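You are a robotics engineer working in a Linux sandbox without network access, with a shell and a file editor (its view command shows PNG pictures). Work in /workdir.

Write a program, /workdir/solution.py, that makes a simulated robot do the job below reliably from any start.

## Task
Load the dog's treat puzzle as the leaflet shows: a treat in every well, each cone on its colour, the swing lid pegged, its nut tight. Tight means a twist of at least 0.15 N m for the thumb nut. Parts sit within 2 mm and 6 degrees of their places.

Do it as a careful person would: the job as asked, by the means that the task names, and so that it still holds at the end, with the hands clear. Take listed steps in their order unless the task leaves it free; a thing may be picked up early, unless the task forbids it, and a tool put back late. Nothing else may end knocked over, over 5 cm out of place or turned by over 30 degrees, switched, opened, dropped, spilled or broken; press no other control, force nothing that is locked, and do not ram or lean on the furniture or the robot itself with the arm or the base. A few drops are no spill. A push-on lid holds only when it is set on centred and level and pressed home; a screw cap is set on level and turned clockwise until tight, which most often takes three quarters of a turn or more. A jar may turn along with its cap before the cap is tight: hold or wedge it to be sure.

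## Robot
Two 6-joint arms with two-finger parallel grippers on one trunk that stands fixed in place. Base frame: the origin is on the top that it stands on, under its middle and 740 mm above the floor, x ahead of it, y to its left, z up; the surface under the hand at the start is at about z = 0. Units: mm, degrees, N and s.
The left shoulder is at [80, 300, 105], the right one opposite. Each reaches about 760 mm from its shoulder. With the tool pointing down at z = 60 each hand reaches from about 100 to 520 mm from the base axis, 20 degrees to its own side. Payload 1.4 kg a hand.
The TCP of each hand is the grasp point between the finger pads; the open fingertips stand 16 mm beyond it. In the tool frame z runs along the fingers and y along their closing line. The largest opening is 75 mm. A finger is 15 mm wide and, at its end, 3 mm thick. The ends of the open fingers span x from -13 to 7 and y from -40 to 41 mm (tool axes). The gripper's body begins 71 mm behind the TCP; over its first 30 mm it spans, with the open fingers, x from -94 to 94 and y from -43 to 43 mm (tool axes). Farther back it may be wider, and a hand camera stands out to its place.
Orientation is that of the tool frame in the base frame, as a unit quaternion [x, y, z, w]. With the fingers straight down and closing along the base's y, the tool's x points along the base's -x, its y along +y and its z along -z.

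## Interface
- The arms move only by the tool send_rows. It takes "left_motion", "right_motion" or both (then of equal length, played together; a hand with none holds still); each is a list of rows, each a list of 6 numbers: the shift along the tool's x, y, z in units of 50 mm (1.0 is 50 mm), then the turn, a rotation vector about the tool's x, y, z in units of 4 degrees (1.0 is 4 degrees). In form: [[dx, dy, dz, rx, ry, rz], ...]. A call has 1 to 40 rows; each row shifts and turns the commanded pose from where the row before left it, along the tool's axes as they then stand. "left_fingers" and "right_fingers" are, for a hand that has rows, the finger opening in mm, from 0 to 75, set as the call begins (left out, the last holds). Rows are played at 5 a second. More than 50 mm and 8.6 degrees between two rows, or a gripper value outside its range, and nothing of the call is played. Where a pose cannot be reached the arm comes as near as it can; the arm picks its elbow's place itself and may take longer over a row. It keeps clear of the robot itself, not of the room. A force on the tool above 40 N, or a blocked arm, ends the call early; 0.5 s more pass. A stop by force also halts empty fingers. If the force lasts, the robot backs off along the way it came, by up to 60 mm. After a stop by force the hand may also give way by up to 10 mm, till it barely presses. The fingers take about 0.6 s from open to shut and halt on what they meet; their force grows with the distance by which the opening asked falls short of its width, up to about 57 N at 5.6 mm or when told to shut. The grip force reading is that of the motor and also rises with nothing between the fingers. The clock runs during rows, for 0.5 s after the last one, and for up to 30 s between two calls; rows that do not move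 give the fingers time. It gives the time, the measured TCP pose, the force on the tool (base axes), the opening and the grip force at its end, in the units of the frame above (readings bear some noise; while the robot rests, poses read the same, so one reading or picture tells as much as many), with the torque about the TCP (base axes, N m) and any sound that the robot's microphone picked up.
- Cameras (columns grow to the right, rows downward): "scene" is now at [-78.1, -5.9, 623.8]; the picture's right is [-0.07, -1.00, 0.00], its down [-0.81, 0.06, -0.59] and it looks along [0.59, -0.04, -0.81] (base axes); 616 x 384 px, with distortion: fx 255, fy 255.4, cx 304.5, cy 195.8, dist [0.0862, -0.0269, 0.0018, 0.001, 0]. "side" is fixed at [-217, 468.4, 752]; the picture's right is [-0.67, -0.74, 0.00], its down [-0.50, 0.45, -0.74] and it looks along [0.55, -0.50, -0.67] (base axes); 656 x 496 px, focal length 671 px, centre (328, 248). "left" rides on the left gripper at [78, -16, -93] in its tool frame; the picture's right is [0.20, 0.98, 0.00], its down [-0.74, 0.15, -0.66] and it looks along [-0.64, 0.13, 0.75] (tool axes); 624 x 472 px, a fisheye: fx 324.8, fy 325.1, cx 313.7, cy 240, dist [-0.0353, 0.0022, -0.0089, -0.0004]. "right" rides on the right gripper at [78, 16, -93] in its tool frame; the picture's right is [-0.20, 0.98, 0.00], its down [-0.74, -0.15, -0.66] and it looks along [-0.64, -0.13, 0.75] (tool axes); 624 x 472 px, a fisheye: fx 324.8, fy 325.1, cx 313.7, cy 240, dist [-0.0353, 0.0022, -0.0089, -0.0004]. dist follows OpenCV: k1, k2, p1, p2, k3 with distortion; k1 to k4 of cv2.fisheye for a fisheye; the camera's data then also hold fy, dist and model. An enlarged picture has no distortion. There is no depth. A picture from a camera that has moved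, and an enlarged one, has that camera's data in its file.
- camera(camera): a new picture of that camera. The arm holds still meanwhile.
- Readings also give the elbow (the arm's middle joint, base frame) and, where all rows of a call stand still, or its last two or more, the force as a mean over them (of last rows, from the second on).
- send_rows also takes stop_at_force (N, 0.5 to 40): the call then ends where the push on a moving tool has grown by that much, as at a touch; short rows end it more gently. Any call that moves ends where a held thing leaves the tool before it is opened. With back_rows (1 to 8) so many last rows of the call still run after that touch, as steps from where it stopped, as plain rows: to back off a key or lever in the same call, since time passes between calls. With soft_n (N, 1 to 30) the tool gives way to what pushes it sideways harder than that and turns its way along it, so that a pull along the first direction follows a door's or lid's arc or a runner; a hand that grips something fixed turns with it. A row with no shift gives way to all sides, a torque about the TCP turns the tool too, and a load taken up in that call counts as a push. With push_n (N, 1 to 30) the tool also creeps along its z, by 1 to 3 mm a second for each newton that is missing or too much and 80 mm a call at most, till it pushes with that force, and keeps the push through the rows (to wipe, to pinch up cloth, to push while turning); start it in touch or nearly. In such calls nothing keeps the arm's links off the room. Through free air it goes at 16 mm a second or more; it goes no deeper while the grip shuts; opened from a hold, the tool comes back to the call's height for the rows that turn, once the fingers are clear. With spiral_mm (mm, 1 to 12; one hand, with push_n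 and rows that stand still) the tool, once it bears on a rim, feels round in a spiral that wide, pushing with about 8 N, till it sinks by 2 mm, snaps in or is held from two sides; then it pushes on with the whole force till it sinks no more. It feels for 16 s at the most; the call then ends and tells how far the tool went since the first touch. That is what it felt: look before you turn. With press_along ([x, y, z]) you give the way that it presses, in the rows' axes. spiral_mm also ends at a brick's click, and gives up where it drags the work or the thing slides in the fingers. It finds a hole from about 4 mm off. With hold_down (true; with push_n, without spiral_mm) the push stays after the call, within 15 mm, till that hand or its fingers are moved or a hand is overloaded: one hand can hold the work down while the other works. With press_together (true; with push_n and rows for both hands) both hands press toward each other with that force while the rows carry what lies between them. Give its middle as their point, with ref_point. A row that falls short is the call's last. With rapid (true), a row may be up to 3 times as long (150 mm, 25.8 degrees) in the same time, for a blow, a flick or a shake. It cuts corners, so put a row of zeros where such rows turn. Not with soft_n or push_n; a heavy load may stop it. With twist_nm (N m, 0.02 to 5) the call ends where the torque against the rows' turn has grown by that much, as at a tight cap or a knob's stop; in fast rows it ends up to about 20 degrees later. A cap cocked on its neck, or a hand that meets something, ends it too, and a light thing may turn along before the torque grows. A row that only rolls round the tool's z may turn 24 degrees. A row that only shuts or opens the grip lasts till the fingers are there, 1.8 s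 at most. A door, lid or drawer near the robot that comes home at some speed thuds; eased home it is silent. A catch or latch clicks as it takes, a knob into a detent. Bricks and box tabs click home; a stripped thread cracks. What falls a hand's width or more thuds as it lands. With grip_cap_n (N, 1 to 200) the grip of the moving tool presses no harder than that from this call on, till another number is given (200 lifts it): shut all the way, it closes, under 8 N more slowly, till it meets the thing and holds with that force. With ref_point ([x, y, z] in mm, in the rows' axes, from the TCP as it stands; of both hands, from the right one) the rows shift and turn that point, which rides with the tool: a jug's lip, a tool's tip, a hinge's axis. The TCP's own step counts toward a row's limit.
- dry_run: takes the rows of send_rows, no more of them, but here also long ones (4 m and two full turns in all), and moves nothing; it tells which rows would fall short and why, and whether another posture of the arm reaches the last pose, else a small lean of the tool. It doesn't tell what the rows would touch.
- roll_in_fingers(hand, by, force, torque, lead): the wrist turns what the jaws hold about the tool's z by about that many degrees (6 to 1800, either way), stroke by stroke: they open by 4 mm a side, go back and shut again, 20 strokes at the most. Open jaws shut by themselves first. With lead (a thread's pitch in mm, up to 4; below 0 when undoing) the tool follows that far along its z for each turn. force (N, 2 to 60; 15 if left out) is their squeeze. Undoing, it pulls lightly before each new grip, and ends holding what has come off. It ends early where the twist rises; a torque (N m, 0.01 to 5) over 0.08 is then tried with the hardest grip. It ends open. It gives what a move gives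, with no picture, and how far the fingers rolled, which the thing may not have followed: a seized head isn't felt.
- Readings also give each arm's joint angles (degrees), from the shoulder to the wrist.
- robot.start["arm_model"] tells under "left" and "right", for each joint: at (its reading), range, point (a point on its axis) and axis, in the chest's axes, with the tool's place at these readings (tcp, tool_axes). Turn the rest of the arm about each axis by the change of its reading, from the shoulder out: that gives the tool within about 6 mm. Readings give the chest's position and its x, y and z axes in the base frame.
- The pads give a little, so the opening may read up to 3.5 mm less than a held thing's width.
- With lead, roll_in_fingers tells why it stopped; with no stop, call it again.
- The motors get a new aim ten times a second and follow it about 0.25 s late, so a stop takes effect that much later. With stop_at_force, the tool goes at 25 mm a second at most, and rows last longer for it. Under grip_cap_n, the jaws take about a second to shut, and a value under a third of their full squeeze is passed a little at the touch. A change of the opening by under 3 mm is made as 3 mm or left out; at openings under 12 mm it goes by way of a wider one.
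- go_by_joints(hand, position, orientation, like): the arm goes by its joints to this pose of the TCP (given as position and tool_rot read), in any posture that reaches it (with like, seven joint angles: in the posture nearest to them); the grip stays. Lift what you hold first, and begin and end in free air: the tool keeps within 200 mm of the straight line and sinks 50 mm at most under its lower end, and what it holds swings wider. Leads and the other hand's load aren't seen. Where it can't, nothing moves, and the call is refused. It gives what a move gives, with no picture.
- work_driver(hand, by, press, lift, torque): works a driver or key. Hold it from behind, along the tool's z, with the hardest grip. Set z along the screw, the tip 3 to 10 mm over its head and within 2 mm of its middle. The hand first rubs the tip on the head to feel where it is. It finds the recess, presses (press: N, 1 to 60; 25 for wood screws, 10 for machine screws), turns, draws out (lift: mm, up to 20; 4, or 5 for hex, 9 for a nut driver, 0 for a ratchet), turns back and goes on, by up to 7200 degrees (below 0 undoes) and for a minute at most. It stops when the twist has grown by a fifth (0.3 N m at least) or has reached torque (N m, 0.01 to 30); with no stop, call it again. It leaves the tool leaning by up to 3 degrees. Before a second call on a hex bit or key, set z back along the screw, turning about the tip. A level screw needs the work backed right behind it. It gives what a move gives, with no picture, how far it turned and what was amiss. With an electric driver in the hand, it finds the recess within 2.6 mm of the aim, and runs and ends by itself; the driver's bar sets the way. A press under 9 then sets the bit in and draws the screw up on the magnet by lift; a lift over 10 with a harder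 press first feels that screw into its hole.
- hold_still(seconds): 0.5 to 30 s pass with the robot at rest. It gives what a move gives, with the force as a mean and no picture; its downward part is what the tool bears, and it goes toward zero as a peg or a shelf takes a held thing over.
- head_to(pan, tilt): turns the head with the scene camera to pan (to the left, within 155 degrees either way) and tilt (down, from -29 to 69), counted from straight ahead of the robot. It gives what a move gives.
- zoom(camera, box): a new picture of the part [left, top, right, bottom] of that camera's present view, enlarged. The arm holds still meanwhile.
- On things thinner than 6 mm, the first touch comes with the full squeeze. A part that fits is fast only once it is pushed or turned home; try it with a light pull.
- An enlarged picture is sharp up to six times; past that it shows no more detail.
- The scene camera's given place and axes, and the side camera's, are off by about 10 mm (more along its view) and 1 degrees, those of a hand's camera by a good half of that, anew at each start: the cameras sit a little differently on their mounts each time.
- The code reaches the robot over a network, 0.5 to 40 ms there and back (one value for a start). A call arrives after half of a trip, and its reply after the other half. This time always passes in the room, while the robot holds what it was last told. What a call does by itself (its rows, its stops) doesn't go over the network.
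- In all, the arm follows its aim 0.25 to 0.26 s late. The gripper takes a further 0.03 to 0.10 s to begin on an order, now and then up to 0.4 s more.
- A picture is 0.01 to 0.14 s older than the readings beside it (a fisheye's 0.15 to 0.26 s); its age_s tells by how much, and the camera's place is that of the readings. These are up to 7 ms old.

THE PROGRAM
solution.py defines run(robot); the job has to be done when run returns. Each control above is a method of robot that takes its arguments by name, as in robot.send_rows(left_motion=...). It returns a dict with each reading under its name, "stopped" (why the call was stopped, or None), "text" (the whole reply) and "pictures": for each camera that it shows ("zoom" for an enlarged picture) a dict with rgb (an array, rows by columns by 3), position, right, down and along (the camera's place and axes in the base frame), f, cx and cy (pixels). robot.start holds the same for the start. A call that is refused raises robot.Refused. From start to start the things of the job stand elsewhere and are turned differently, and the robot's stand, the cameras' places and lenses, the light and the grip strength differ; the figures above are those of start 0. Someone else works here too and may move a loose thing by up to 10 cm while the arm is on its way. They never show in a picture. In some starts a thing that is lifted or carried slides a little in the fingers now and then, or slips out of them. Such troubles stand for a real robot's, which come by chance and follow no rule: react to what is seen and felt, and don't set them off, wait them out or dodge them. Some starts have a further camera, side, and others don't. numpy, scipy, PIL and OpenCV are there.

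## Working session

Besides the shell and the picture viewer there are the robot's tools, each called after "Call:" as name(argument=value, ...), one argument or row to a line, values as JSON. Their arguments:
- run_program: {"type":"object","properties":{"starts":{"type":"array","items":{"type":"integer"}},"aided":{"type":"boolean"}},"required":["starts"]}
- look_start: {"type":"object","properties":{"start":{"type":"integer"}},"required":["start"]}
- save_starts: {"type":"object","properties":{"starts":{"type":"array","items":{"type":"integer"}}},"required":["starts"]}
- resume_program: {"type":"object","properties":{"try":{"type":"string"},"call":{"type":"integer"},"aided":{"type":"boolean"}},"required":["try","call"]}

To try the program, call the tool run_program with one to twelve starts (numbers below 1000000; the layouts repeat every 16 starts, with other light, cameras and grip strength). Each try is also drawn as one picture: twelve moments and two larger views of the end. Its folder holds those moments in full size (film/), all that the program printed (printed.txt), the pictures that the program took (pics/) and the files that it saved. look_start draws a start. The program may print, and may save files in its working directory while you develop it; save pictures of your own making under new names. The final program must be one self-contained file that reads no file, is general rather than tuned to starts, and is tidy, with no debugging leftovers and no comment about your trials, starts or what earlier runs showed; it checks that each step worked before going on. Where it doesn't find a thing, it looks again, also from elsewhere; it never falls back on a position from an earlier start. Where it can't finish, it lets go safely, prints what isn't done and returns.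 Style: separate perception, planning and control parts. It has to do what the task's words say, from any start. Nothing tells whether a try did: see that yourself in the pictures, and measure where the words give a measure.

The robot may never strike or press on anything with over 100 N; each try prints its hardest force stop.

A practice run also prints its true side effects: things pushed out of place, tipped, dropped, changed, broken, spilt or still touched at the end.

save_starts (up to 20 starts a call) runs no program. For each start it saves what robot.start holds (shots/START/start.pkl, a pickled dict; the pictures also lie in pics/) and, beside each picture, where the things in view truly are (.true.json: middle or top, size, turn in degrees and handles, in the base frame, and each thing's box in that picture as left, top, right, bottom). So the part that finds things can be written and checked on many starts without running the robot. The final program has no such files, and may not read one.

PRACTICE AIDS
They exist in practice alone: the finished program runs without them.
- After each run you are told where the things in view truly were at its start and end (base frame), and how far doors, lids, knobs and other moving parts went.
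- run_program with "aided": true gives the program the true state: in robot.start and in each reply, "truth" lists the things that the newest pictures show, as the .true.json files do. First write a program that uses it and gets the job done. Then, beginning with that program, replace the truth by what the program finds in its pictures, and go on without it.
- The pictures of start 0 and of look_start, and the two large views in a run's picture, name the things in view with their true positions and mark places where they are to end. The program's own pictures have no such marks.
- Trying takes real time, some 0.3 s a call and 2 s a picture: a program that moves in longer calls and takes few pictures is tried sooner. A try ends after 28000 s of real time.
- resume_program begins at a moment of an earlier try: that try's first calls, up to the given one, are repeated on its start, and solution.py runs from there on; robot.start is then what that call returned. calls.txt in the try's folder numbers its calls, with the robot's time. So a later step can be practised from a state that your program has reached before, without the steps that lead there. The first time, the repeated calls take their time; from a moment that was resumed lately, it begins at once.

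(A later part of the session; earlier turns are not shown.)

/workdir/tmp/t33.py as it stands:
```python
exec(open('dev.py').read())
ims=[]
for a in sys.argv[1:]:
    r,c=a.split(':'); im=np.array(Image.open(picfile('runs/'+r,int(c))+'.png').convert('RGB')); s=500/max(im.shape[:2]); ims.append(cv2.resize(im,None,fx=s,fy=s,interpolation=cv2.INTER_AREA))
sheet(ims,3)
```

```bash
cd /workdir && cat prog/b_puzzle.py && PYTHONPATH=.:$PYTHONPATH python3 tmp/t33.py 058_start113:472 058_start113:476 058_start113:482 058_start113:489 058_start113:493 058_start113:506
```

```text
# ======================================================================================================================
# The puzzle. A part's origin is the middle of its foot; the board's is the middle of its top.
# ======================================================================================================================

BOARD_SIZE, BOARD_TOP = (244.0, 156.0), 32.0
RINGS = {"red": (-75.0, -40.0), "yellow": (0.0, -40.0), "green": (75.0, -40.0)}
WELLS = (*RINGS.values(), (-48.0, 36.0), (48.0, 36.0))
WELL_RADIUS, WELL_DEPTH = 17.3, 22.5
STUD, STUD_HEIGHT = (0.0, 36.0), 33.0
THREAD_START, THREAD_PITCH = 30.0, 1.5
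LID_SIZE = (220.0, 45.0)
PEG_HOLES = ((-90.0, 36.0), (90.0, 36.0))
PEG_SHANK, CONE_SPIGOT = 24.0, 7.5
TRAY_SIZE, TRAY_FLOOR, TRAY_RIM = (260.0, 240.0), 4.0, 12.0
LEAFLET_WIDTH = 400.0


def lathed(profile, sides=48, phase=0.0):
    angles = (np.arange(sides) + phase) * 2 * np.pi / sides
    return np.vstack([np.c_[r * np.cos(angles), r * np.sin(angles), np.full(sides, z)] for r, z in profile])


def slab(length, width, corner, profile):
    """A rounded rectangle; the profile gives the inset at each height."""
    points = lathed([(corner - inset, z) for inset, z in profile], phase=0.5)
    points += np.sign(points) * [length / 2 - corner, width / 2 - corner, 0]
    return np.vstack([points, *(points[::3] * [share, 1, 1] for share in (0.2, 0.6))])


@dataclass(frozen=True, eq=False)
class Kind:
    name: str
    colour: str
    solids: tuple           # corners of its convex pieces, the body first
    circles: tuple = ()     # (x, y, z, radius, what lies inside) on its flat top; below 0: what lies outside
    height: float = 0.0
    width: float = 0.0      # between the fingers
    waist: float = 0.0      # height of the middle of the band that the fingers hold
    grip: float = 0.0       # height of the fingertips when they come from above
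    squeeze: float = 25.0   # N
    period: float = 0.0     # turn after which it offers the fingers the same faces; 0 if it is round
    rests: tuple = (0,)     # leans at which it can come to rest

    @property
    def points(self):
        return np.vstack(self.solids)

    @property
    def body(self):
        """The kind without the shank or spigot that is out of sight when it stands in a hole."""
        return self if self.period else replace(self, solids=self.solids[:1])

    def resting(self, lean):
        """Its pose at a lean, with its middle over the origin of the floor."""
        pose = about("y", lean) @ shift(0, 0, -self.height / 2)
        return shift(0, 0, -apply(pose, self.points)[:, 2].min()) @ pose


BOARD = Kind("board", "blue", (slab(*BOARD_SIZE, 24.5, [(2, -30), (0.2, -28.2), (0.2, -1.8), (2, 0)]),), (
    *((x, y, 0, radius, colour) for colour, (x, y) in RINGS.items() for radius in (27.46, -23.25)),
    *((x, y, 0, WELL_RADIUS, "hole") for x, y in WELLS),
    *((x, y, 0, 6.4, "hole") for x, y in PEG_HOLES)))
TREAT = Kind("treat", "brown", (lathed([(11.2, 0), (12.47, 2), (12.47, 13), (11.2, 15)]),),
             height=15, width=25, waist=7.5, grip=4.5, squeeze=5, rests=(0, 90))
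LID = Kind("swing lid", "orange", (slab(*LID_SIZE, 11.5, [(0.5, 0), (0, 0.5), (0, 10.5), (0.5, 11)]),),
           ((-90, 0, 11, 7.0, "hole"), (0, 0, 11, 5.6, "hole"), (90, 0, 11, 7.0, "hole")),
           height=11, width=45, waist=5.5, grip=2.5, squeeze=35, period=180)
PEG = Kind("peg", "purple",
           (lathed([(11, PEG_SHANK), (11, 37.7), (8, 42)]), lathed([(4.5, 0), (5.9, 2), (5.9, PEG_SHANK)])),
           height=42, width=22, waist=31, grip=26, rests=(0, 90))
SPACER = Kind("spacer", "black", (lathed([(16, 0), (16, 10)]),), height=10, width=32, waist=5, grip=2.5, rests=(0, 90))
NUT = Kind("thumb nut", "teal",
           (lathed([(20, 6), (20, 16)], 8, 0.5), lathed([(18.4, 16), (16, 21)], 8, 0.5), lathed([(12, 0), (12, 6)])),
           height=21, width=39.5, waist=11, grip=4, squeeze=45, period=45, rests=(0, 90, 180))
CONES = {colour: Kind(colour + " cone", colour,
                      (lathed([(22, CONE_SPIGOT), (21.6, 23), (19.5, 37.7), (12, 39.2), (4, 40)]),
                       lathed([(15, 0), (16.5, 1.5), (16.5, CONE_SPIGOT)])),
                      height=40, width=43, waist=19, grip=12, rests=(0, 90, 180)) for colour in RINGS}
PARTS = (TREAT, LID, PEG, SPACER, NUT, *CONES.values())


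def levelled(board):
    return shift(*board[:2, 3], BOARD_TOP) @ about("z", yaw_of(board))


def aligned(kind, pose, like):
    """The same pose of a part, turned within its symmetry to be nearest to another."""
    turned = inv(pose) @ like
    angle = np.degrees(np.arctan2(turned[1, 0] - turned[0, 1], turned[0, 0] + turned[1, 1]))
    return pose @ about("z", angle - wrap(angle, kind.period) if kind.period else angle)


@dataclass(eq=False)
class Thing:
    kind: Kind
    pose: np.ndarray
    doubt: float = 0.0      # counts against taking it

    @property
    def middle(self):
        return apply(self.pose, UP * self.kind.height / 2)

    @property
    def points(self):
        return apply(self.pose, self.kind.points)

    def kin(self, others, within):
        """Those of the others that are of its kind and near it."""
        return [other for other in others if other.kind is self.kind and apart(other.middle, self.middle) < within]


@dataclass(eq=False)
class Place:
    """Where a part belongs, in the frame of the board."""
    kind: Kind
    xy: tuple
    seat: float         # height of the part's foot when it is home
    entry: float        # and where it may first touch on its way there
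    leeway: float       # by which it may be off the middle as it goes in
    thread: float = 0.0     # by which it has then to be screwed down
    filled: bool = False

    @property
    def done(self):
        return self.filled and not self.thread

    @property
    def release(self):
        """The height at which the fingers let go. They don't fit into a well, so a treat falls the last bit."""
        return 0.0 if self.kind is TREAT else self.seat

    def pose(self, board, z=None):
        return board @ shift(*self.xy, self.seat if z is None else z)

    def holds(self, pose, board):
        """Whether a part seen at this pose is home."""
        miss = gap(pose, self.pose(board))
        return norm(miss[:2]) < 3 and (self.kind is not LID or abs(miss[5]) < 5)


def leaflet_steps():
    """The places to be filled, step by step as the leaflet shows them."""
    lid, spacer = LID.height, LID.height + SPACER.height
    return [[Place(TREAT, xy, -WELL_DEPTH, -TREAT.grip, 0.7) for xy in WELLS],
            [Place(LID, STUD, 0, STUD_HEIGHT, 0.6)],
            [Place(PEG, xy, lid - PEG_SHANK, lid, 0.9) for xy in PEG_HOLES],
            [Place(SPACER, STUD, lid, STUD_HEIGHT, 0.6)],
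            [Place(NUT, STUD, THREAD_START, STUD_HEIGHT, 0.6, thread=THREAD_START - spacer)],
            [Place(CONES[colour], xy, -CONE_SPIGOT, 0, 0.9) for colour, xy in RINGS.items()]]
```

View /workdir/tmp/m.png

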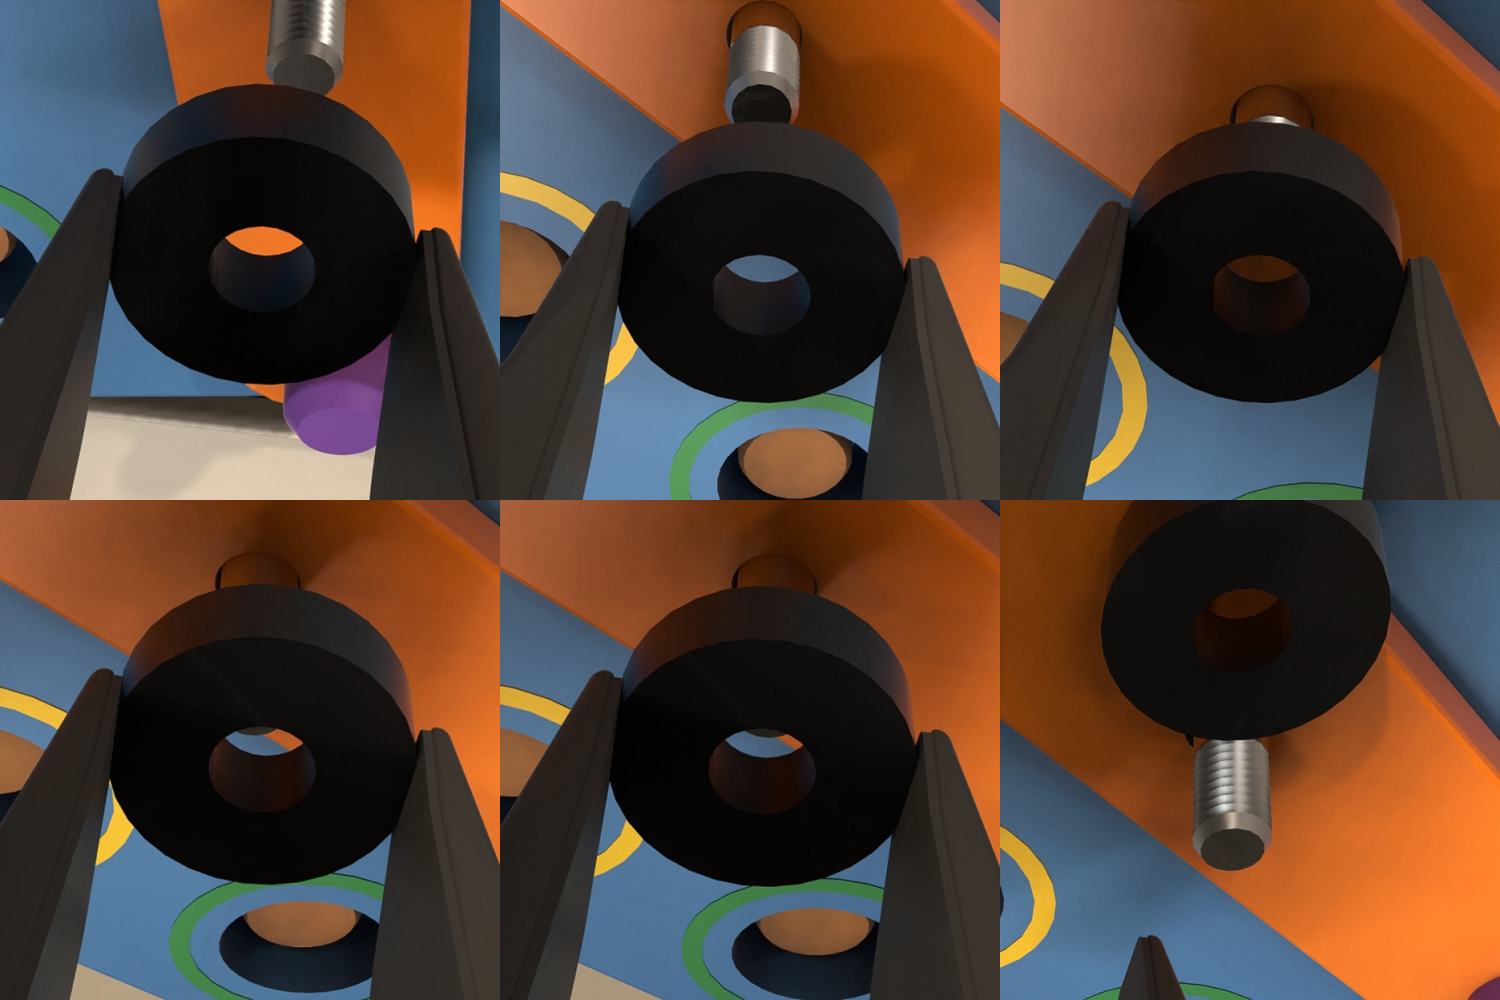

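```bash
cd /workdir && cat prog/e_control.py
```

```text
# ======================================================================================================================
# Control
# ======================================================================================================================

DITHER = np.outer((-1) ** np.arange(12) * np.linspace(1, 0, 12, endpoint=False), [0.7, 0.6, -0.8, 1.0, 1.5, 1.5])
FRICTION_LAG = np.array([0.2, 0.3, 0.15, 0.3, 0.35, 0.3])
MOST_TRIM = 1.5         # by which a joint can sag under its command
HELD_UP = 3.5           # by which the tool trails its aim when it has met something
BEARING_DOWN = 10.0     # by which the aim lies under the tool to make the soft arm press
PARK_BEARING = 75.0
CAMERA_PLACE = np.array([77.6, -16.1, -93.3])   # in the frame of the left tool


class Setback(Exception):
    """A step did not go as expected; the table has to be looked at again."""


class OutOfReach(Setback):
    """An arm fell short of its aim."""


def box_around(pixels, size, spare):
    low, high = pixels.min(0) - spare, pixels.max(0) + spare
    middle, half = np.clip((low + high) / 2, 0, size), np.maximum((high - low) / 2, 55)
    return [int(edge) for edge in np.r_[np.maximum(middle - half, 0), np.minimum(middle + half, size)]]


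class Arm:
    """Moves one arm to true poses. Its joints sag and stick, so every aim is checked against the readings."""

    def __init__(self, robot, side, table):
        self.robot, self.side, self.table = robot, side, table
        self.model = Kinematics(robot.start, side)
        self.bias = np.zeros(3)                 # to be added to the tool's position as it is read
        self._note(robot.start)
        self.lens = View(robot.start["pictures"][side])
        self.mount = inv(self.reading) @ self.lens.pose
        self.mount[:3, 3] = CAMERA_PLACE * [1, self.model.outward, 1]
        self._refine(self.lens, 1.0)
        self.command, self.trim = self.joints, np.zeros(6)
        self.astray = False                     # whether rows were cut short, so that the command is only guessed
        self.held, self.hold = None, None       # the kind in the fingers, and its pose in the tool's frame
        self.parked = None

    def _note(self, reply):
        rotation = Rotation.from_quat(reply[self.side + "_tool_rot"]).as_rotvec(degrees=True)
        self.reading = shift(reply[self.side + "_position"] + self.bias) @ turn(rotation)
        self.joints = self.model.inverse(self.reading)
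        self.width = reply[self.side + "_gripper_width"]

    def _refine(self, view, gain):
        """Corrects the reading of the tool by the place of its camera, which is read more truly."""
        error = view.eye - (self.reading @ self.mount)[:3, 3]
        self.bias, self.reading = self.bias + gain * error, shift(error) @ self.reading
        self.joints = self.model.inverse(self.reading)

    @property
    def pose(self):
        return self.model.pose(self.joints)

    @property
    def points(self):
        load = [] if self.held is None else [apply(self.hold, self.held.points[::4])]
        return np.vstack([hand_points(self.width), *load])

    # --------------------------------------------------------------------------------------------------------- moving

    def _rows(self, path):
        poses = self.model.forward(np.vstack([self.command, path]))
        steps = inv(poses[:-1]) @ poses[1:]
        return np.c_[steps[:, :3, 3] / 50, rotation_of(steps) / 4]

    def _send(self, rows, opening=None, **options):
        if opening is not None:
            options[self.side + "_fingers"] = float(np.clip(opening, 0, WIDEST))
        reply = self.robot.send_rows(**{self.side + "_motion": rows.tolist()}, **options)
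        self.parked = None
        self._note(reply)
        return reply

    def play(self, path, **options):
        """Commands the joint angles, one to a row. True if that ended at a torque given among the options."""
        for start in range(0, len(path), 40):
            part = path[start:start + 40]
            reply = self._send(self._rows(part), **options)
            self.command = part[-1]
            if reply["stopped"] or "out of reach" in reply["text"]:
                self.command, self.trim = self.joints, np.zeros(6)
                if "torque" in str(reply["stopped"]):
                    return True
                self.astray = True
                if reply["stopped"]:
                    raise Setback(f"the {self.side} arm was stopped: {reply['stopped']}")
                raise OutOfReach(f"the {self.side} arm fell short of its aim")
        return False

    def follow(self, joints, step=28.0, swing=6.0, **options):
        """Passes through the joint angles in rows of at most step mm and swing degrees, and comes to rest."""
        way = np.vstack([self.command, joints + self.trim])
        rows = self._rows(way[1:])
        lengths = [norm(rows[:, :3]) * 50 / step, norm(rows[:, 3:]) * 4 / swing, abs(np.diff(way, axis=0)).max(1) / 7]
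        run = np.r_[0, np.cumsum(np.max(lengths, 0) + 1e-6)]
        at = np.linspace(0, run[-1], int(run[-1]) + 2)[1:]
        return self.play(np.array([np.interp(np.r_[at, at[-1]], run, column) for column in way.T]).T, **options)

    def line(self, pose, step=12.0):
        """Goes straight to the pose, leading each joint by as much as its friction holds it back."""
        first = self.model.pose(self.command - self.trim)
        joints = self.model.joints(between(first, pose, 2 + int(norm(gap(pose, first)[:3]) / 10)))
        self.follow(joints + FRICTION_LAG * np.clip((joints - self.joints) / 0.6, -1, 1), step)

    def settle(self, pose, within):
        """Comes to rest at the pose. A fading dither shakes the joints out of their friction."""
        aim, trim, above = self.model.joints(pose), self.trim, np.inf
        if norm(gap(pose, self.pose)) > 6:
            self.line(pose)
        for gain in (0.9, 0.6, 0.5, 0.4):
            self.play(aim + self.trim + np.vstack([DITHER, np.zeros((2, 6))]))
            before, above = above, self.pose[2, 3] - pose[2, 3]
            if above > 1.5 * HELD_UP and abs(above - before) < 2.5:
                self.command, self.trim = self.joints + trim, trim
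                raise Setback(f"the {self.side} hand has met something")
            wanted = self.trim + gain * (aim - self.joints)
            self.trim = np.clip(wanted, -MOST_TRIM, MOST_TRIM)
            self.command = self.command - (wanted - self.trim)
            if norm(gap(pose, self.pose)[:3] * [1, 1, 0.5]) < within:
                break

    def lower(self, pose, stage=9.0, free_to=0.0, way=UP):
        """Goes down to the pose in stages, from that way, and gives up where it is held up. Returns the height left.

        A further push tells that from friction. It steers against drift in free air, down to free_to over the pose."""
        height, steer = self.pose[2, 3] - pose[2, 3], np.zeros(3)
        for z in np.linspace(height, 0, 2 + int(abs(height) / stage))[1:]:
            aim = shift(z * way / way[2]) @ pose
            self.line(shift(steer) @ aim, step=5.0)
            miss = gap(self.pose, aim)[:3]
            if miss[2] > HELD_UP:
                steer[2] -= 3.0
                self.line(shift(steer) @ aim, step=5.0)
                if self.pose[2, 3] - aim[2, 3] > miss[2] - 1.4:
                    return z + miss[2]
            if z >= free_to:
                steer[:2] = np.clip(steer[:2] - 0.8 * miss[:2], -1.5, 1.5)
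        return self.pose[2, 3] - pose[2, 3]

    def rise(self, straight=0.0, tries_left=3):
        """Goes up by so much without turning, and on to travelling height."""
        try:
            if straight:
                self.line(eased(self.model, shift(straight * UP) @ self.pose[None])[0], step=7.0)
            top = eased(self.model, self.pose[None], self.points)[0]
            if top[2, 3] > self.pose[2, 3] + 3:
                self.follow(self._slope(self.pose, top))
        except OutOfReach:
            if not (tries_left and self._edge_away()):
                raise
            self.rise(tries_left=tries_left - 1)

    def _edge_away(self):
        """Draws the hand slantwise up and away from the robot's body; False if no way is free."""
        ways = unit(lathed([(1, 2), (1, 1), (2, 1)], 8))
        for way in ways[np.argsort(ways @ self.pose[:3, 2])]:
            path = self.model.joints(shift(np.outer([10, 20, 30], way)) @ self.pose)
            if self._reaches(path):
                self.follow(path, step=7.0)
                return True
        return False

    def _reaches(self, path):
        reply = self.robot.dry_run(**{self.side + "_motion": self._rows(path + self.trim).tolist()})
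        return "fall short" not in reply["text"]

    def _slope(self, first, last):
        return self.model.joints(eased(self.model, between(first, last, 6)))

    def _route(self, pose):
        ends = eased(self.model, np.array([self.pose, pose]), self.points)
        return plan_crossing(self.model, *ends, self.points, self.table.walls())

    def _anchor(self, joints):
        """Rows only add to the command; this sets it outright."""
        pose = self.model.forward(joints)
        with suppress(self.robot.Refused):
            self._note(self.robot.go_by_joints(
                hand=self.side, position=(pose[:3, 3] - self.bias).tolist(), like=np.insert(joints, 2, 0).tolist(),
                orientation=Rotation.from_matrix(pose[:3, :3]).as_quat().tolist()))
            self.command, self.astray = joints, False

    def cross(self, pose, **options):
        """Goes at travelling height to the pose, or to above it."""
        self.rise()
        route = self._route(pose)
        if self.astray:
            self._anchor(route[0] + self.trim)
        self.follow(route, **options)
        if abs(self.command - self.trim - self.joints).max() > MOST_TRIM:
            self.command = self.joints + self.trim

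    def hover(self, pose, within):
        """Crosses to the pose, comes down to it and settles there."""
        self.cross(pose)
        self.follow(self._slope(self.pose, pose), step=16.0)
        self.settle(eased(self.model, pose[None])[0], within)

    def choose(self, tools, cost, purpose, before=lambda tool: tool):
        """The index of the most promising tool pose to which the robot's body leaves a way, best with some to spare."""
        for spare, index in product((4.0, 0.0), by_promise(tools, cost)):
            tool = tools[index]
            route = self._route(before(tool))
            slope = self._slope(self.model.pose(route[-1]), before(tool))
            ends = shift(np.outer([0, spare], unit((self.model.base - tool[:3, 3]) * [1, 1, 0]))) @ tool
            if self._reaches(np.vstack([route[::-1 - len(route) // 30][::-1], slope, self.model.joints(ends)])):
                return index
        raise Setback(f"the {self.side} arm has no way to {purpose}")

    def park(self, bearing=PARK_BEARING):
        if self.parked != bearing:
            self.cross(self.model.polar(bearing * self.model.outward, 240, 195.0, tilt=10.0))
            self.parked = bearing

    # -------------------------------------------------------------------------------------------------------- fingers

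    def set_fingers(self, opening, rows=3, **options):
        self.play(np.tile(self.command, (rows, 1)), opening=opening, **options)

    def grip(self, kind, hold):
        self.set_fingers(0, rows=3 + max(3, int((self.width - kind.width) / 3)), grip_cap_n=kind.squeeze)
        self.held, self.hold = kind, hold
        if not self.holding():
            self.let_go(JAW_PLAY)
            raise Setback(f"the fingers did not close on the {kind.name}")

    def holding(self):
        return self.held is not None and -6 < self.width - self.held.width < 4.5

    def let_go(self, play):
        kind, self.held = self.held, None
        self.set_fingers(max(self.width, kind.width) + 2 * play)

    def feel_in(self, radius):
        """Presses down and searches in a spiral for the way in."""
        self._send(np.zeros((3, 6)), push_n=6, spiral_mm=radius, press_along=(-UP @ self.pose[:3, :3]).tolist())
        self.command = self.joints + self.trim

    def _nearest(self, poses):
        return norm(rotation_of(inv(self.pose) @ poses)).argmin()

    def twist(self, stroke, torque, swing):
        """Turns on through a stroke, bearing down so that the board stays put. True if the torque is reached."""
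        pressing = shift(0, 0, -BEARING_DOWN) @ stroke[self._nearest(stroke):]
        self.line(pressing[0], step=4.0)
        if self.follow(self.model.joints(pressing), swing=swing, twist_nm=torque):
            return True
        self.line(stroke[-1], step=4.0)
        return False

    def turn_back(self, stroke):
        self.follow(self.model.joints(stroke[self._nearest(stroke)::-1]), swing=7.0)
        self.settle(stroke[0], within=1.2)

    # --------------------------------------------------------------------------------------------------------- camera

    def raw_look(self, points=None):
        """A picture with its pose as the robot reads it; enlarged, if points are given that it is to show."""
        if points is None:
            view = View(self.robot.camera(camera=self.side)["pictures"][self.side])
        else:
            camera = self.pose @ self.mount @ self.model.camera_slip
            box = box_around(self.lens.pixels(apply(self.lens.pose @ inv(camera), points)), self.lens.size, 25)
            view = View(self.robot.zoom(camera=self.side, box=box)["pictures"]["zoom"])
        self._refine(view, 0.25)
        return view

    def look(self, points=None):
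        """The same with its true pose."""
        view = self.raw_look(points)
        view.pose = self.model.camera(self.joints, view.pose)
        return view

    def hidden(self, view, load=True):
        """The mask of what the fingers, and what they hold, cover in a picture."""
        solids = [apply(self.pose, finger(side, self.width)[k:k + 18]) for side in (-1, 1) for k in (0, 12, 24)]
        if load and self.held is not None:
            solids += [apply(self.pose @ self.hold, solid) for solid in self.held.solids]
        return view.cover(solids, grow=round(0.8 * view.scale(self.pose[:3, 3])))


class Body:
    """The two arms, of which one works at a time, and the head."""

    def __init__(self, robot, table):
        self.robot = robot
        self.arms = {side: Arm(robot, side, table) for side in ("left", "right")}
        self.models = {side: arm.model for side, arm in self.arms.items()}
        self.head_lens, self.head_error = None, np.eye(4)

    def use(self, side):
        """That arm, with the other one out of its way."""
        for other, arm in self.arms.items():
            if other != side and arm.parked != PARK_BEARING:
                arm.park()
        return self.arms[side]

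    def nearest_arm(self, point):
        return self.use(min(self.models, key=lambda side: self.models[side].radius(point)))

    def park(self, bearing=PARK_BEARING):
        for arm in sorted(self.arms.values(), key=lambda arm: arm.parked is not None):
            arm.park(bearing)

    def face_table(self):
        self.robot.head_to(pan=0, tilt=62)

    def look(self, points=None):
        """A picture of the head's camera; enlarged, if points are given that it is to show."""
        if points is None:
            view = self.head_lens = View(self.robot.camera(camera="scene")["pictures"]["scene"])
        else:
            box = box_around(self.head_lens.pixels(points), self.head_lens.size, 0)
            view = View(self.robot.zoom(camera="scene", box=box)["pictures"]["zoom"])
        view.pose = self.head_error @ view.pose
        return view
```

```bash
cd /workdir && cat dev.py | head -80; ls runs/058_start113/pics | grep -E '^(5[0-9][0-9]|63[0-9])' | grep png | tr '\n' ' '; PYTHONPATH=.:$PYTHONPATH python3 tmp/t33.py 058_start113:505 058_start113:512 058_start113:521 058_start113:522 058_start113:578 058_start113:579
```

```text
import zlib, glob, json, pickle, sys, time
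from PIL import Image
for _f in sorted(glob.glob('/workdir/prog/[a-z]_*.py')): exec(compile(open(_f).read(), _f, 'exec'))
np.set_printoptions(precision=2, suppress=True, linewidth=170)
def load(path):
    d = json.load(open(path + '.json')); d['rgb'] = np.array(Image.open(path + '.png').convert('RGB')); return View(d)
def dots(im, px, c, r=0):
    for p in np.reshape(px, (-1, 2)):
        if np.abs(p).max() < 5000: cv2.circle(im, tuple(np.round(p).astype(int).tolist()), r, c, -1)
def rect(T, size, n=40):
    t = np.linspace(-1, 1, n); o = np.ones(n)
    return apply(T, np.c_[np.r_[t, t, o, -o] * size[0] / 2, np.r_[o, -o, t, t] * size[1] / 2, np.zeros(4 * n)])
def sheet(ims, cols, name='tmp/m.png'):
    h = max(i.shape[0] for i in ims); w = max(i.shape[1] for i in ims); rows = -(-len(ims) // cols)
    out = np.zeros((rows * h, cols * w, 3), np.uint8)
    for k, i in enumerate(ims): out[k // cols * h:k // cols * h + i.shape[0], k % cols * w:k % cols * w + i.shape[1]] = i
    Image.fromarray(out).save(name)
NAMES = {'round dog treat': 'treat', 'locking peg': 'peg', 'spacer ring': 'spacer', 'red hiding cone': 'red cone', 'green hiding cone': 'green cone', 'yellow hiding cone': 'yellow cone'}
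KIND = {k.name: k for k in PARTS + (BOARD,)}
def fitview(run, f):
    v = load(picfile(run, f['call'])); v.pose = f['cam']; return v
def picfile(run, call):
    C = [int(l.split()[0]) for l in open(run + '/calls.txt') if l.split()[-1] in ('camera', 'zoom')]
    P = sorted((p[:-4] for p in glob.glob(run + '/pics/*.png') if '/000_' not in p), key=lambda p: int(p.split('/')[-1].split('_')[0]))
    return P[C[-len(P):].index(call)]
def fithidden(v, f): return None if f['hidden'] is None else np.unpackbits(np.frombuffer(zlib.decompress(f['hidden']),np.uint8))[:v.size.prod()].reshape(v.size[::-1]) > 0
def overlay(run, f, size=400, pose=None, crop=True):
    v = fitview(run, f); k = KIND[f['kind']]; k = replace(k, solids=k.solids[:f.get('nsolids', 9)]); pose = f['pose'] if pose is None else pose; hid = fithidden(v, f)
    pts = [circle(*c[:4])[0] for c in k.circles] + ([outline(v, pose, k.solids)[0]] if k.solids else [])
    px = v.pixels(apply(pose, np.vstack(pts))); im = np.clip(255 * (v.image / 255) ** .8, 0, 255).astype(np.uint8)
    c = np.clip((px.min(0) + px.max(0)) / 2, 0, v.size); h = min(max(np.ptp(px, axis=0).max() * .85, 30), 312) if crop else 312
    if not crop: c = v.size / 2
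    s = size / (2 * h); M = np.float32([[s, 0, size / 2 - s * c[0]], [0, s, size / 2 - s * c[1]]])
    im = cv2.warpAffine(im, M, (size, size), flags=cv2.INTER_CUBIC)
    if hid is not None:
        m = cv2.warpAffine(np.uint8(hid), M, (size, size)); im[(m > 0) & (cv2.erode(m, np.ones((3, 3))) == 0)] = (90, 90, 0)
    found, n = match_edges(v, k, pose, 3, hid)
    dots(im, (px - c) * s + size / 2, (255, 255, 255)); dots(im, (found[:, 3:5] - c) * s + size / 2, (0, 255, 0), 1)
    cv2.putText(im, '%d %s %.2f' % (f['call'], f['kind'], f['share']), (4, 14), 0, .45, (255, 255, 0), 1); return im
def fits(run): return pickle.load(open(run + '/fits.pkl', 'rb'))
def show(run, calls, cols=4, size=380, kind=None, crop=True):
    F = fits(run); ims = []
    for c in calls:
        c_f = [f for f in F if f['call'] == c and (kind is None or f['kind'] == kind)]
        c_f = [f for f in c_f if f['kind'] == c_f[-1]['kind']]
        ims.append(overlay(run, max(c_f, key=lambda f: f['share'] * f['edges']), size, crop=crop))
    sheet(ims, cols)
import io
def ck(run, n):
    class R: Refused = RuntimeError
    class In(pickle.Unpickler):
        def persistent_load(s, p): return KIND[p[1]] if p[0] == 'kind' else R() if p[0] == 'robot' else globals()[p[1]] if p[0] == 'class' else np.zeros(p[1], np.float32)
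    job = In(open("runs/%s/ck_%d.pkl" % (run, n), "rb")).load()[0]
    for m in job.body.models.values(): m.outward = np.sign(m.base[1])
    return job
def cks(run): return sorted(int(p.split('_')[-1][:-4]) for p in glob.glob('runs/%s/ck_*.pkl' % run))
505_zoom.png 514_zoom.png 515_left.png 519_zoom.png 520_left.png 523_zoom.png 524_left.png 529_zoom.png 530_left.png 537_zoom.png 538_left.png 541_zoom.png 542_left.png 553_left.png 554_zoom.png 560_scene.png 561_zoom.png 562_scene.png 563_zoom.png 564_zoom.png 565_zoom.png 566_zoom.png 567_zoom.png 568_zoom.png 570_left.png 571_zoom.png 573_scene.png 574_zoom.png 575_scene.png 576_zoom.png 577_zoom.png 578_zoom.png 579_zoom.png 580_zoom.png 581_zoom.png 584_scene.png 585_zoom.png 586_zoom.png 587_zoom.png 588_zoom.png 589_zoom.png 590_zoom.png 593_left.png 595_left.png 597_left.png 599_left.png 631_scene.png 632_zoom.png 633_scene.png 634_zoom.png 635_zoom.png 636_zoom.png 637_zoom.png 638_zoom.png 639_zoom.png 
```

View /workdir/tmp/m.png

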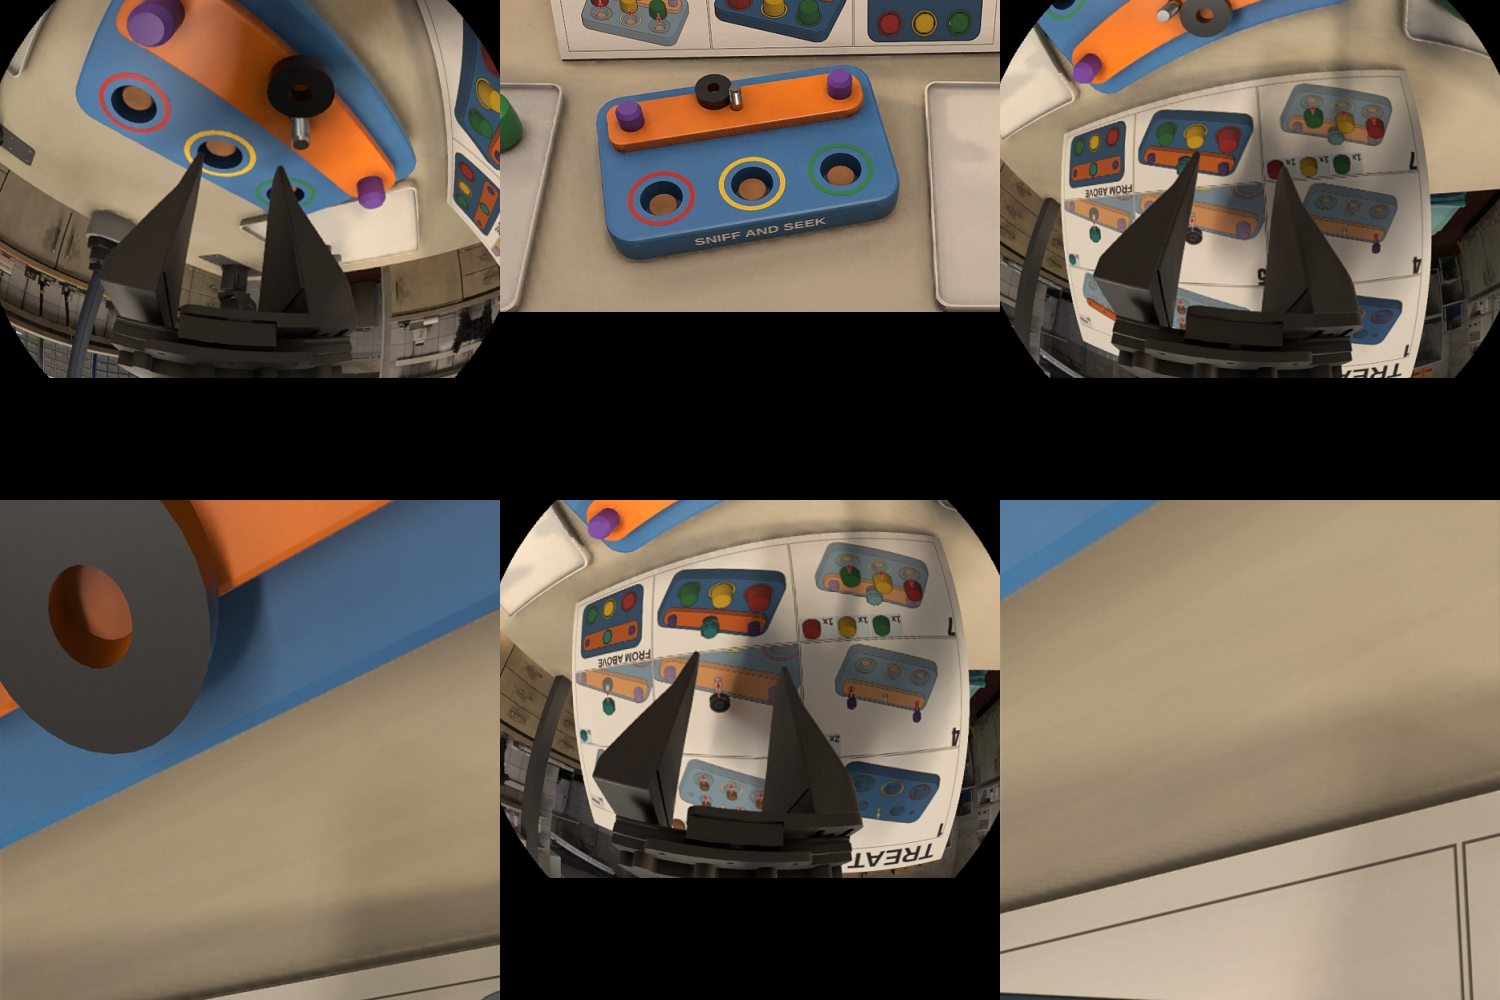

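```bash
cd /workdir && sed -n 1,512p prog/d_planning.py | awk '/^class Table/,0'
```

```text
class Table:
    """What is known of the things on the table."""
    places: list
    feet: list = field(default_factory=list)        # of the arms
    board: np.ndarray = None
    leaflet: np.ndarray = None
    trays: list = field(default_factory=list)
    loose: list = field(default_factory=list)
    holders: list = field(default_factory=list)     # the sockets in which the pegs stood
    letdowns: list = field(default_factory=list)    # (side, thing) where that arm could not take the thing
    snags: list = field(default_factory=list)       # tool poses on the way to which the fingers met something

    def level(self, point):
        """The height of what lies under a point."""
        lids = [thing.pose for thing in self.placed(self.board) if thing.kind is LID]
        surfaces = [*((lid, LID_SIZE, BOARD_TOP + LID.height) for lid in lids), (self.board, BOARD_SIZE, BOARD_TOP),
                    *((tray, TRAY_SIZE, TRAY_FLOOR) for tray in self.trays)]
        return next((z for pose, size, z in surfaces if in_rectangle(point, pose, size)), 0.0)

    def placed(self, board):
        return [Thing(place.kind, place.pose(board)) for place in self.places if place.filled]

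    def cargo(self):
        """The solids that stand on the board, in its frame."""
        return [apply(thing.pose, solid) for thing in self.placed(np.eye(4)) if thing.kind is not TREAT
                for solid in thing.kind.body.solids]

    def thing_at(self, place):
        return next(iter(Thing(place.kind, place.pose(self.board)).kin(self.loose, 26)), None)

    def note(self, thing):
        """Adds a loose thing, unless it is printed on the leaflet, part of the robot, in its place or known better."""
        printed = apply(inv(self.leaflet), thing.middle)
        if printed[0] > 0 and abs(printed[1]) < LEAFLET_WIDTH / 2 + 0.4 * printed[0]:
            return
        if not -60 < thing.middle[0] < 600 or abs(thing.middle[1]) > 700:
            return
        if min(apart(thing.middle, foot) for foot in [*self.feet, 0 * UP]) < 62:
            return
        if thing.kin(self.placed(self.board), 26):
            return
        known = thing.kin(self.loose, 18)
        if all(thing.doubt < other.doubt for other in known):
            self.loose = [other for other in self.loose if other not in known] + [thing]

    def remove(self, thing):
        """Notes that a thing has been taken. A peg that stood upright leaves its socket behind."""
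        self.loose.remove(thing)
        self.letdowns = [(side, other) for side, other in self.letdowns if other is not thing]
        if thing.kind is PEG and lean_of(thing.pose) < 30:
            self.holders.append(thing.middle)

    def distrust(self, side, thing):
        """What counts against taking a thing: a poor likeness, and every attempt at it that has failed."""
        failures = [4 if who == side else 2 for who, other in self.letdowns if thing.kin([other], 20)]
        return 2 * thing.doubt ** 2 * (1 + len(failures)) + sum(failures)

    def walls(self):
        """What the hand cannot pass over: the head's mast and the leaning leaflet."""
        leaflet = [block(self.leaflet @ shift(150 + 0.42 * z, 0, 0), (300, LEAFLET_WIDTH + 30), z + 30)
                   for z in range(0, 270, 30)]
        return [post([0, 0, 0], 28, 900), *leaflet]

    def blocks(self, without=None):
        """All that stands on the table."""
        out = [*self.walls(), post([0, 0, 0], 48, 60), *(post(holder, 12, 18) for holder in self.holders),
               block(self.board, BOARD_SIZE, BOARD_TOP, 24),
               post(apply(self.board, [*STUD, 0]), 5, BOARD_TOP + STUD_HEIGHT)]
        for foot in self.feet:
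            out += [post(foot, 42, 150), block(shift(foot - [8, 0, 0]), (70, 205), 5)]
        length, width = TRAY_SIZE
        for tray in self.trays:
            out.append(block(tray, TRAY_SIZE, TRAY_FLOOR - 2))
            for side in (-1, 1):
                out.append(block(tray @ shift(side * (length / 2 - 2), 0, 0), (4, width), TRAY_RIM))
                out.append(block(tray @ shift(0, side * (width / 2 - 2), 0), (length, 4), TRAY_RIM))
        others = [thing for thing in self.loose if thing is not without and thing.doubt < 1.5]
        return out + [block_around(thing) for thing in others + self.placed(self.board)]


# ------------------------------------------------------------------------------------------------------------- grasps

def headings(kind):
    return about("z", np.arange(0, 360, kind.period or 15))


def grasps(kind, bite=BITE, slant=0.0):
    """Tool poses in the part's frame, by tilt about the closing line and by heading."""
    tilt = np.radians(TILTS)
    height = kind.waist + (kind.grip - kind.waist) * np.cos(tilt) + 3 * np.sin(2 * abs(tilt))
    tips = np.c_[-bite * np.sin(tilt), 0 * tilt, height + kind.width / 4 * abs(np.radians(slant))]
    tilted = shift(tips) @ about("x", slant) @ about("y", TILTS) @ DOWN @ shift(0, 0, -FINGERTIP)
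    return headings(kind)[None] @ tilted[:, None]


def rate(arm, tools, opening, blocks, rise):
    """A cost for each tool pose, from which the hand must also be able to rise straight; infinite if it won't do."""
    cost = np.full(tools.shape[:-2], np.inf)
    usable = (tools[..., 2, 2] < -0.3) & (abs(tools[..., 2, 1]) < 0.35)
    if not usable.any():
        return cost
    poses = tools[usable]
    joints = arm.joints(poses)
    margin = np.minimum(arm.margin(joints), arm.margin(arm.joints(shift(0, 0, rise) @ poses)))
    points, fingers = apply(poses, hand_points(opening)), len(jaws(opening))
    near = [b for b in blocks if norm(poses[0, :2, 3] - b[:2]) < 300 + sum(b[3:6])]
    room = np.minimum(clearance(points[:, :fingers], near), clearance(points[:, fingers:], near) - 5)
    body_room = arm.body_room(joints)
    tilt = np.degrees(np.arccos(np.clip(-poses[:, 2, 2], -1, 1)))
    too_low = (points[..., 2].min(1) < 0) | (points[:, fingers:, 2].min(1) < 8)
    awkward = (tilt / 14) ** 2 + 0.5 * ramp(margin, 8, 0) ** 2 + 0.3 * (joints[:, 5] / 100) ** 2
    near_things = 1.5 * ramp(room, 8, 0) ** 2 + 3 * np.maximum(1 - room, 0)
    near_robot = 25 * arm.trespass(poses[:, :3, 3]) + 6 * ramp(body_room, 22, 0) + 8 * ramp(body_room, 5, -5)
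    barred = (margin < 0) | (room < -4) | (body_room < -5) | too_low
    cost[usable] = np.where(barred, np.inf, awkward + near_things + near_robot)
    return cost


def alike(tools, tool, within):
    """From 1 down to 0 at so many degrees, how alike each of the tool poses is turned to another one."""
    return ramp(np.linalg.norm(tools[..., :3, :3] - tool[:3, :3], axis=(-2, -1)), np.radians(within) * np.sqrt(2), 0)


def rate_taking(arm, kind, pose, blocks):
    return rate(arm, pose @ grasps(kind), kind.width + 2 * JAW_PLAY, blocks, 20)


def ways_to_take(arm, table, thing):
    """Tool poses in the thing's frame and their costs. Near its foot the hand may reach less far, or slant away."""
    ways = list(product((BITE, NIBBLE), (0, -SLANT, SLANT))) if arm.radius(thing.middle) < NEAR_FOOT else [(BITE, 0)]
    tools = np.array([grasps(thing.kind, *way) for way in ways])
    cost = rate(arm, thing.pose @ tools, thing.kind.width + 2 * JAW_PLAY, table.blocks(thing), 20)
    cost += sum(8 * alike(thing.pose @ tools, snag, 50) for snag in table.snags
                if apart(snag[:3, 3], thing.middle) < 25)
    return tools, cost + np.array([0.4 * (BITE - bite) + 0.3 * abs(slant) for bite, slant in ways])[:, None, None]


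def approach(thing, tool):
    """The pose, just clear of the thing, from which the fingers come in along their length."""
    return tool @ shift(0, 0, (thing.points[:, 2].max() + 10 - apply(tool, [0, 0, FINGERTIP])[2]) / tool[2, 2])


def rate_placing(arm, table, place, holds, without=None):
    """The same for tool poses in the part's frame at a place; it is good to have the rings in the camera's view."""
    tools = place.pose(table.board, place.release) @ holds
    cost = rate(arm, tools, place.kind.width + 6, table.blocks(without), place.entry - place.release + 8)
    rings = apply(inv(tools), apply(table.board, [[*xy, 0] for xy in RINGS.values()]))
    return cost + 0.25 * ramp(rings[..., 0], 30, 70).sum(-1)


def rate_setting_down(arm, table, kind, hold, spots):
    """Tool poses by spot and heading with their costs. If the fingers stick out below the part, it drops a little."""
    tools = np.array(spots)[:, None] @ headings(kind) @ inv(hold)
    floors = np.array([table.level(spot[:3, 3]) for spot in spots])[:, None]
    drop = np.maximum(floors + 1 - apply(tools, hand_points(kind.width))[..., 2].min(-1), 0)
    tools[..., 2, 3] += drop
    cost = rate(arm, tools, kind.width + 2 * JAW_PLAY, table.blocks(), 22)
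    return tools, cost + drop + 0.02 * np.arange(len(spots))[:, None]


def by_promise(tools, cost, count=40):
    """Indices of the usable tool poses, the cheapest first; each makes those like it less promising."""
    cost = cost.copy()
    while count and np.isfinite(cost.min()):
        best, count = np.unravel_index(cost.argmin(), cost.shape), count - 1
        yield best
        cost += 3 * alike(tools, tools[best], 28)
        cost[best] = np.inf


def free_spots(table, kind, without=None):
    """Poses on the table where a part can be set down with room around it, those within reach of both arms first."""
    spots = []
    for lean in kind.rests:
        radius = max(kind.width, kind.height) / 2 + 18
        rim = np.vstack([lathed([(radius, 0), (radius / 2, 0)], 12) + [x, 0, TRAY_FLOOR + 2]
                         for x in (np.linspace(-88, 88, 5) if kind is LID else [0])])
        grid = np.array([shift(x, y, 0) @ about("z", yaw) for x in range(110, 440, 30) for y in range(-330, 331, 30)
                         for yaw in (range(0, 180, 30) if kind is LID else [0])])
        grid = grid[clearance(apply(grid, rim), table.blocks(without)) > 0]
        grid = grid[np.argsort(np.max([norm(grid[:, :3, 3] - foot) for foot in table.feet], 0))[:12 if lean else 36]]
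        spots += [shift(0, 0, table.level(spot[:3, 3])) @ spot @ about("z", yaw) @ kind.resting(lean)
                  for spot in grid for yaw in (range(0, 360, 45) if lean == 90 else [0])]
    return spots


@dataclass
class Move:
    """One arm takes a thing at one tilt and brings it to its place, or to a spot from where it can be taken better."""
    cost: float
    side: str = None
    thing: Thing = None
    place: Place = None
    onward: np.ndarray = None     # by tilt, the cost of setting it down
    spot: np.ndarray = None


def plan_relays(arms, table, side, thing, place, taking, placing):
    """The moves with which one arm sets a thing down on its way, costed with the best way on from there."""
    blocks = table.blocks(thing)
    for spot in free_spots(table, thing.kind, thing):
        if thing.kind is PEG and lean_of(spot) < 30:
            continue
        there = {other: rate_taking(arm, thing.kind, spot, blocks).min(1) for other, arm in arms.items()}
        onward = min((there[other] + placing[other]).min() for other in arms)
        yield Move((taking + there[side]).min() + RELAY_COST + onward, side, thing, place, there[side], spot)


def plan_move(arms, table, places):
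    """The best next move toward filling one of the places; None if no arm can do one."""
    moves, relay, relay_bound = [Move(np.inf)], None, np.inf
    things = [thing for thing in table.loose if any(thing.kind is place.kind for place in places)]
    takings = {(side, thing): ways_to_take(arm, table, thing)[1].min((0, 2)) + table.distrust(side, thing)
               for side, arm in arms.items() for thing in things}
    astray = [table.thing_at(place) for place in places]
    for (place, itself), thing in product(zip(places, astray), things):
        if thing.kind is place.kind and (thing is itself or itself is None and thing not in astray):
            placing = {side: rate_placing(arm, table, place, grasps(place.kind), thing).min(1)
                       for side, arm in arms.items()}
            for side in arms:
                taking = takings[side, thing]
                moves.append(Move((taking + placing[side]).min(), side, thing, place, placing[side]))
                bound = taking.min() + np.min(list(placing.values())) + RELAY_COST
                if bound < relay_bound:
                    relay, relay_bound = (side, thing, place, taking, placing), bound
    if relay_bound < min(move.cost for move in moves):
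        moves += plan_relays(arms, table, *relay)
    best = min(moves, key=lambda move: move.cost)
    return best if np.isfinite(best.cost) else None


def plan_stroke(arm, table, place, grasp, any_heading=False):
    """Tool poses in the nut's frame that turn it clockwise as far as can be, from the grasp or the best heading."""
    ring = about("z", -np.arange(0, 360, STROKE_STEP)) @ grasp
    usable = np.isfinite(rate(arm, place.pose(table.board) @ ring, NUT.width + 2 * NUT_PLAY, table.blocks(), 15))
    runs = np.cumprod([np.roll(usable, -first) for first in range(len(ring) if any_heading else 1)], 1).sum(1)
    return np.roll(ring, -runs.argmax(), 0)[:runs.max()]


def plan_tightening(arms, table, place):
    """The arm and the stroke with which the nut is best screwed down."""
    options = [(side, plan_stroke(arm, table, place, grasp, any_heading=True), abs(tilt))
               for side, arm in arms.items() for tilt, grasp in zip(TILTS, grasps(NUT)[:, 0]) if abs(tilt) <= 40]
    return max(options, key=lambda option: len(option[1]) * (1 - option[2] / 60))[:2]


# -------------------------------------------------------------------------------------------------------------- paths

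def eased(arm, poses, points=None):
    """The poses tilted and pushed outward as far as the arm needs; with points, raised till those can travel."""
    each, room = np.arange(len(poses)), 3 if points is None else 16
    for _ in range(2):
        frames = about("z", arm.bearing(poses))
        options = turn(-np.arange(0, 50, 1.5)[:, None, None] * frames[:, :3, 1]) @ poses
        options[..., :3, 3] = poses[:, :3, 3]
        if points is not None:
            options[..., 2, 3] += np.maximum(TRAVEL_HEIGHT - apply(options, points)[..., 2].min(-1), 0)
        poses = options[np.minimum(arm.margin(arm.joints(options)), -0.5).argmax(0), each]
        if arm.body_room(arm.joints(poses)).min() >= room:
            break
        options = shift(np.arange(0, 130, 4)[:, None, None] * frames[:, :3, 0]) @ poses
        poses = options[np.minimum(arm.body_room(arm.joints(options)), room).argmax(0), each]
    return poses


def plan_crossing(arm, first, last, points, walls):
    """Joint angles from one raised pose to another; the hand is drawn in on the way if a wall is in between."""
    best = None, -np.inf
    needed = min(10, *clearance(apply(np.array([first, last]), points), walls)) - 2
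    for radius in (None, 280, 168):
        drawn_in = [arm.polar(arm.bearing(end), radius, 125.0) for end in (first, last)] if radius else []
        stations = arm.joints(np.array([first, *drawn_in, last]))
        joints = np.vstack([np.linspace(a, b, 2 + int(abs(b - a).max() / 5))[1:] for a, b in pairwise(stations)])
        poses = eased(arm, arm.pose(joints), points)
        spare = clearance(apply(poses, points), walls).min() - needed
        if spare > best[1]:
            best = arm.joints(poses), spare
        if spare >= 0:
            break
    return best[0]


def plan_look(arm, point):
    """A tool pose from which the hand's camera looks steeply down on a point. Near the foot the wrist bends aside."""
    bearing = arm.bearing(shift(point))
    if arm.radius(point) < NEAR_FOOT:
        return arm.polar(np.clip(bearing, -105, 105), 160, 125.0, heading=-90.0 * arm.outward, tilt=-30.0)
    return arm.polar(bearing, max(200, arm.radius(point) + 10), 135.0, tilt=-8.0)


def plan_search(arm):
    """Tool poses from which the hand's camera sees all around the arm, and what its foot hides from the head."""
    around = [arm.polar(bearing * arm.outward, 230, 170.0, tilt=-12.0) for bearing in range(-60, 121, 45)]
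    return around + [plan_look(arm, arm.polar(bearing * arm.outward, 90, 0.0)[:3, 3]) for bearing in (110, 60, 10)]


def plan_sightings(arm, lens, mount, table):
    """Tool poses, as unlike each other as can be, from which the hand's camera sees the whole board."""
    poses = np.array([arm.polar(arm.bearing(table.board) + aside, radius, z, heading, tilt)
                      for aside in (-18, 0, 18) for radius in (200, 260, 320, 380, 430) for z in (105.0, 145.0)
                      for heading in (-75, -40, 0, 40, 75) for tilt in (-10, -3, 4, 11, 18)])
    joints = arm.joints(poses)
    poses = poses[(arm.margin(joints) > 0) & (arm.body_room(joints) > 20)
                  & (clearance(apply(poses, hand_points(WIDEST)), table.walls()) > 25)]
    wells = apply(table.board, [[*xy, 0] for xy in WELLS])
    shown = lens.inside(lens.pixels(apply(lens.pose @ inv(poses @ mount), wells)), 50).sum(1)
    slant = unit(apply(poses, mount[None, :3, 3])[:, 0] - table.board[:3, 3])[:, 2]
    quality = shown + 8 * np.minimum(slant, 0.7)
    poses = poses[quality >= min(quality.max() - 0.6, np.sort(quality)[-5 * SIGHTINGS:][0])]
    joints = arm.joints(poses) * [2, 1, 1, 1, 2, 0.5]
    chosen = [norm(joints - joints.mean(0)).argmin()]
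    while len(chosen) < SIGHTINGS:
        chosen.append(norm(joints[:, None] - joints[chosen]).min(1).argmax())
    return poses[sorted(chosen, key=lambda i: joints[i, 5])]
```

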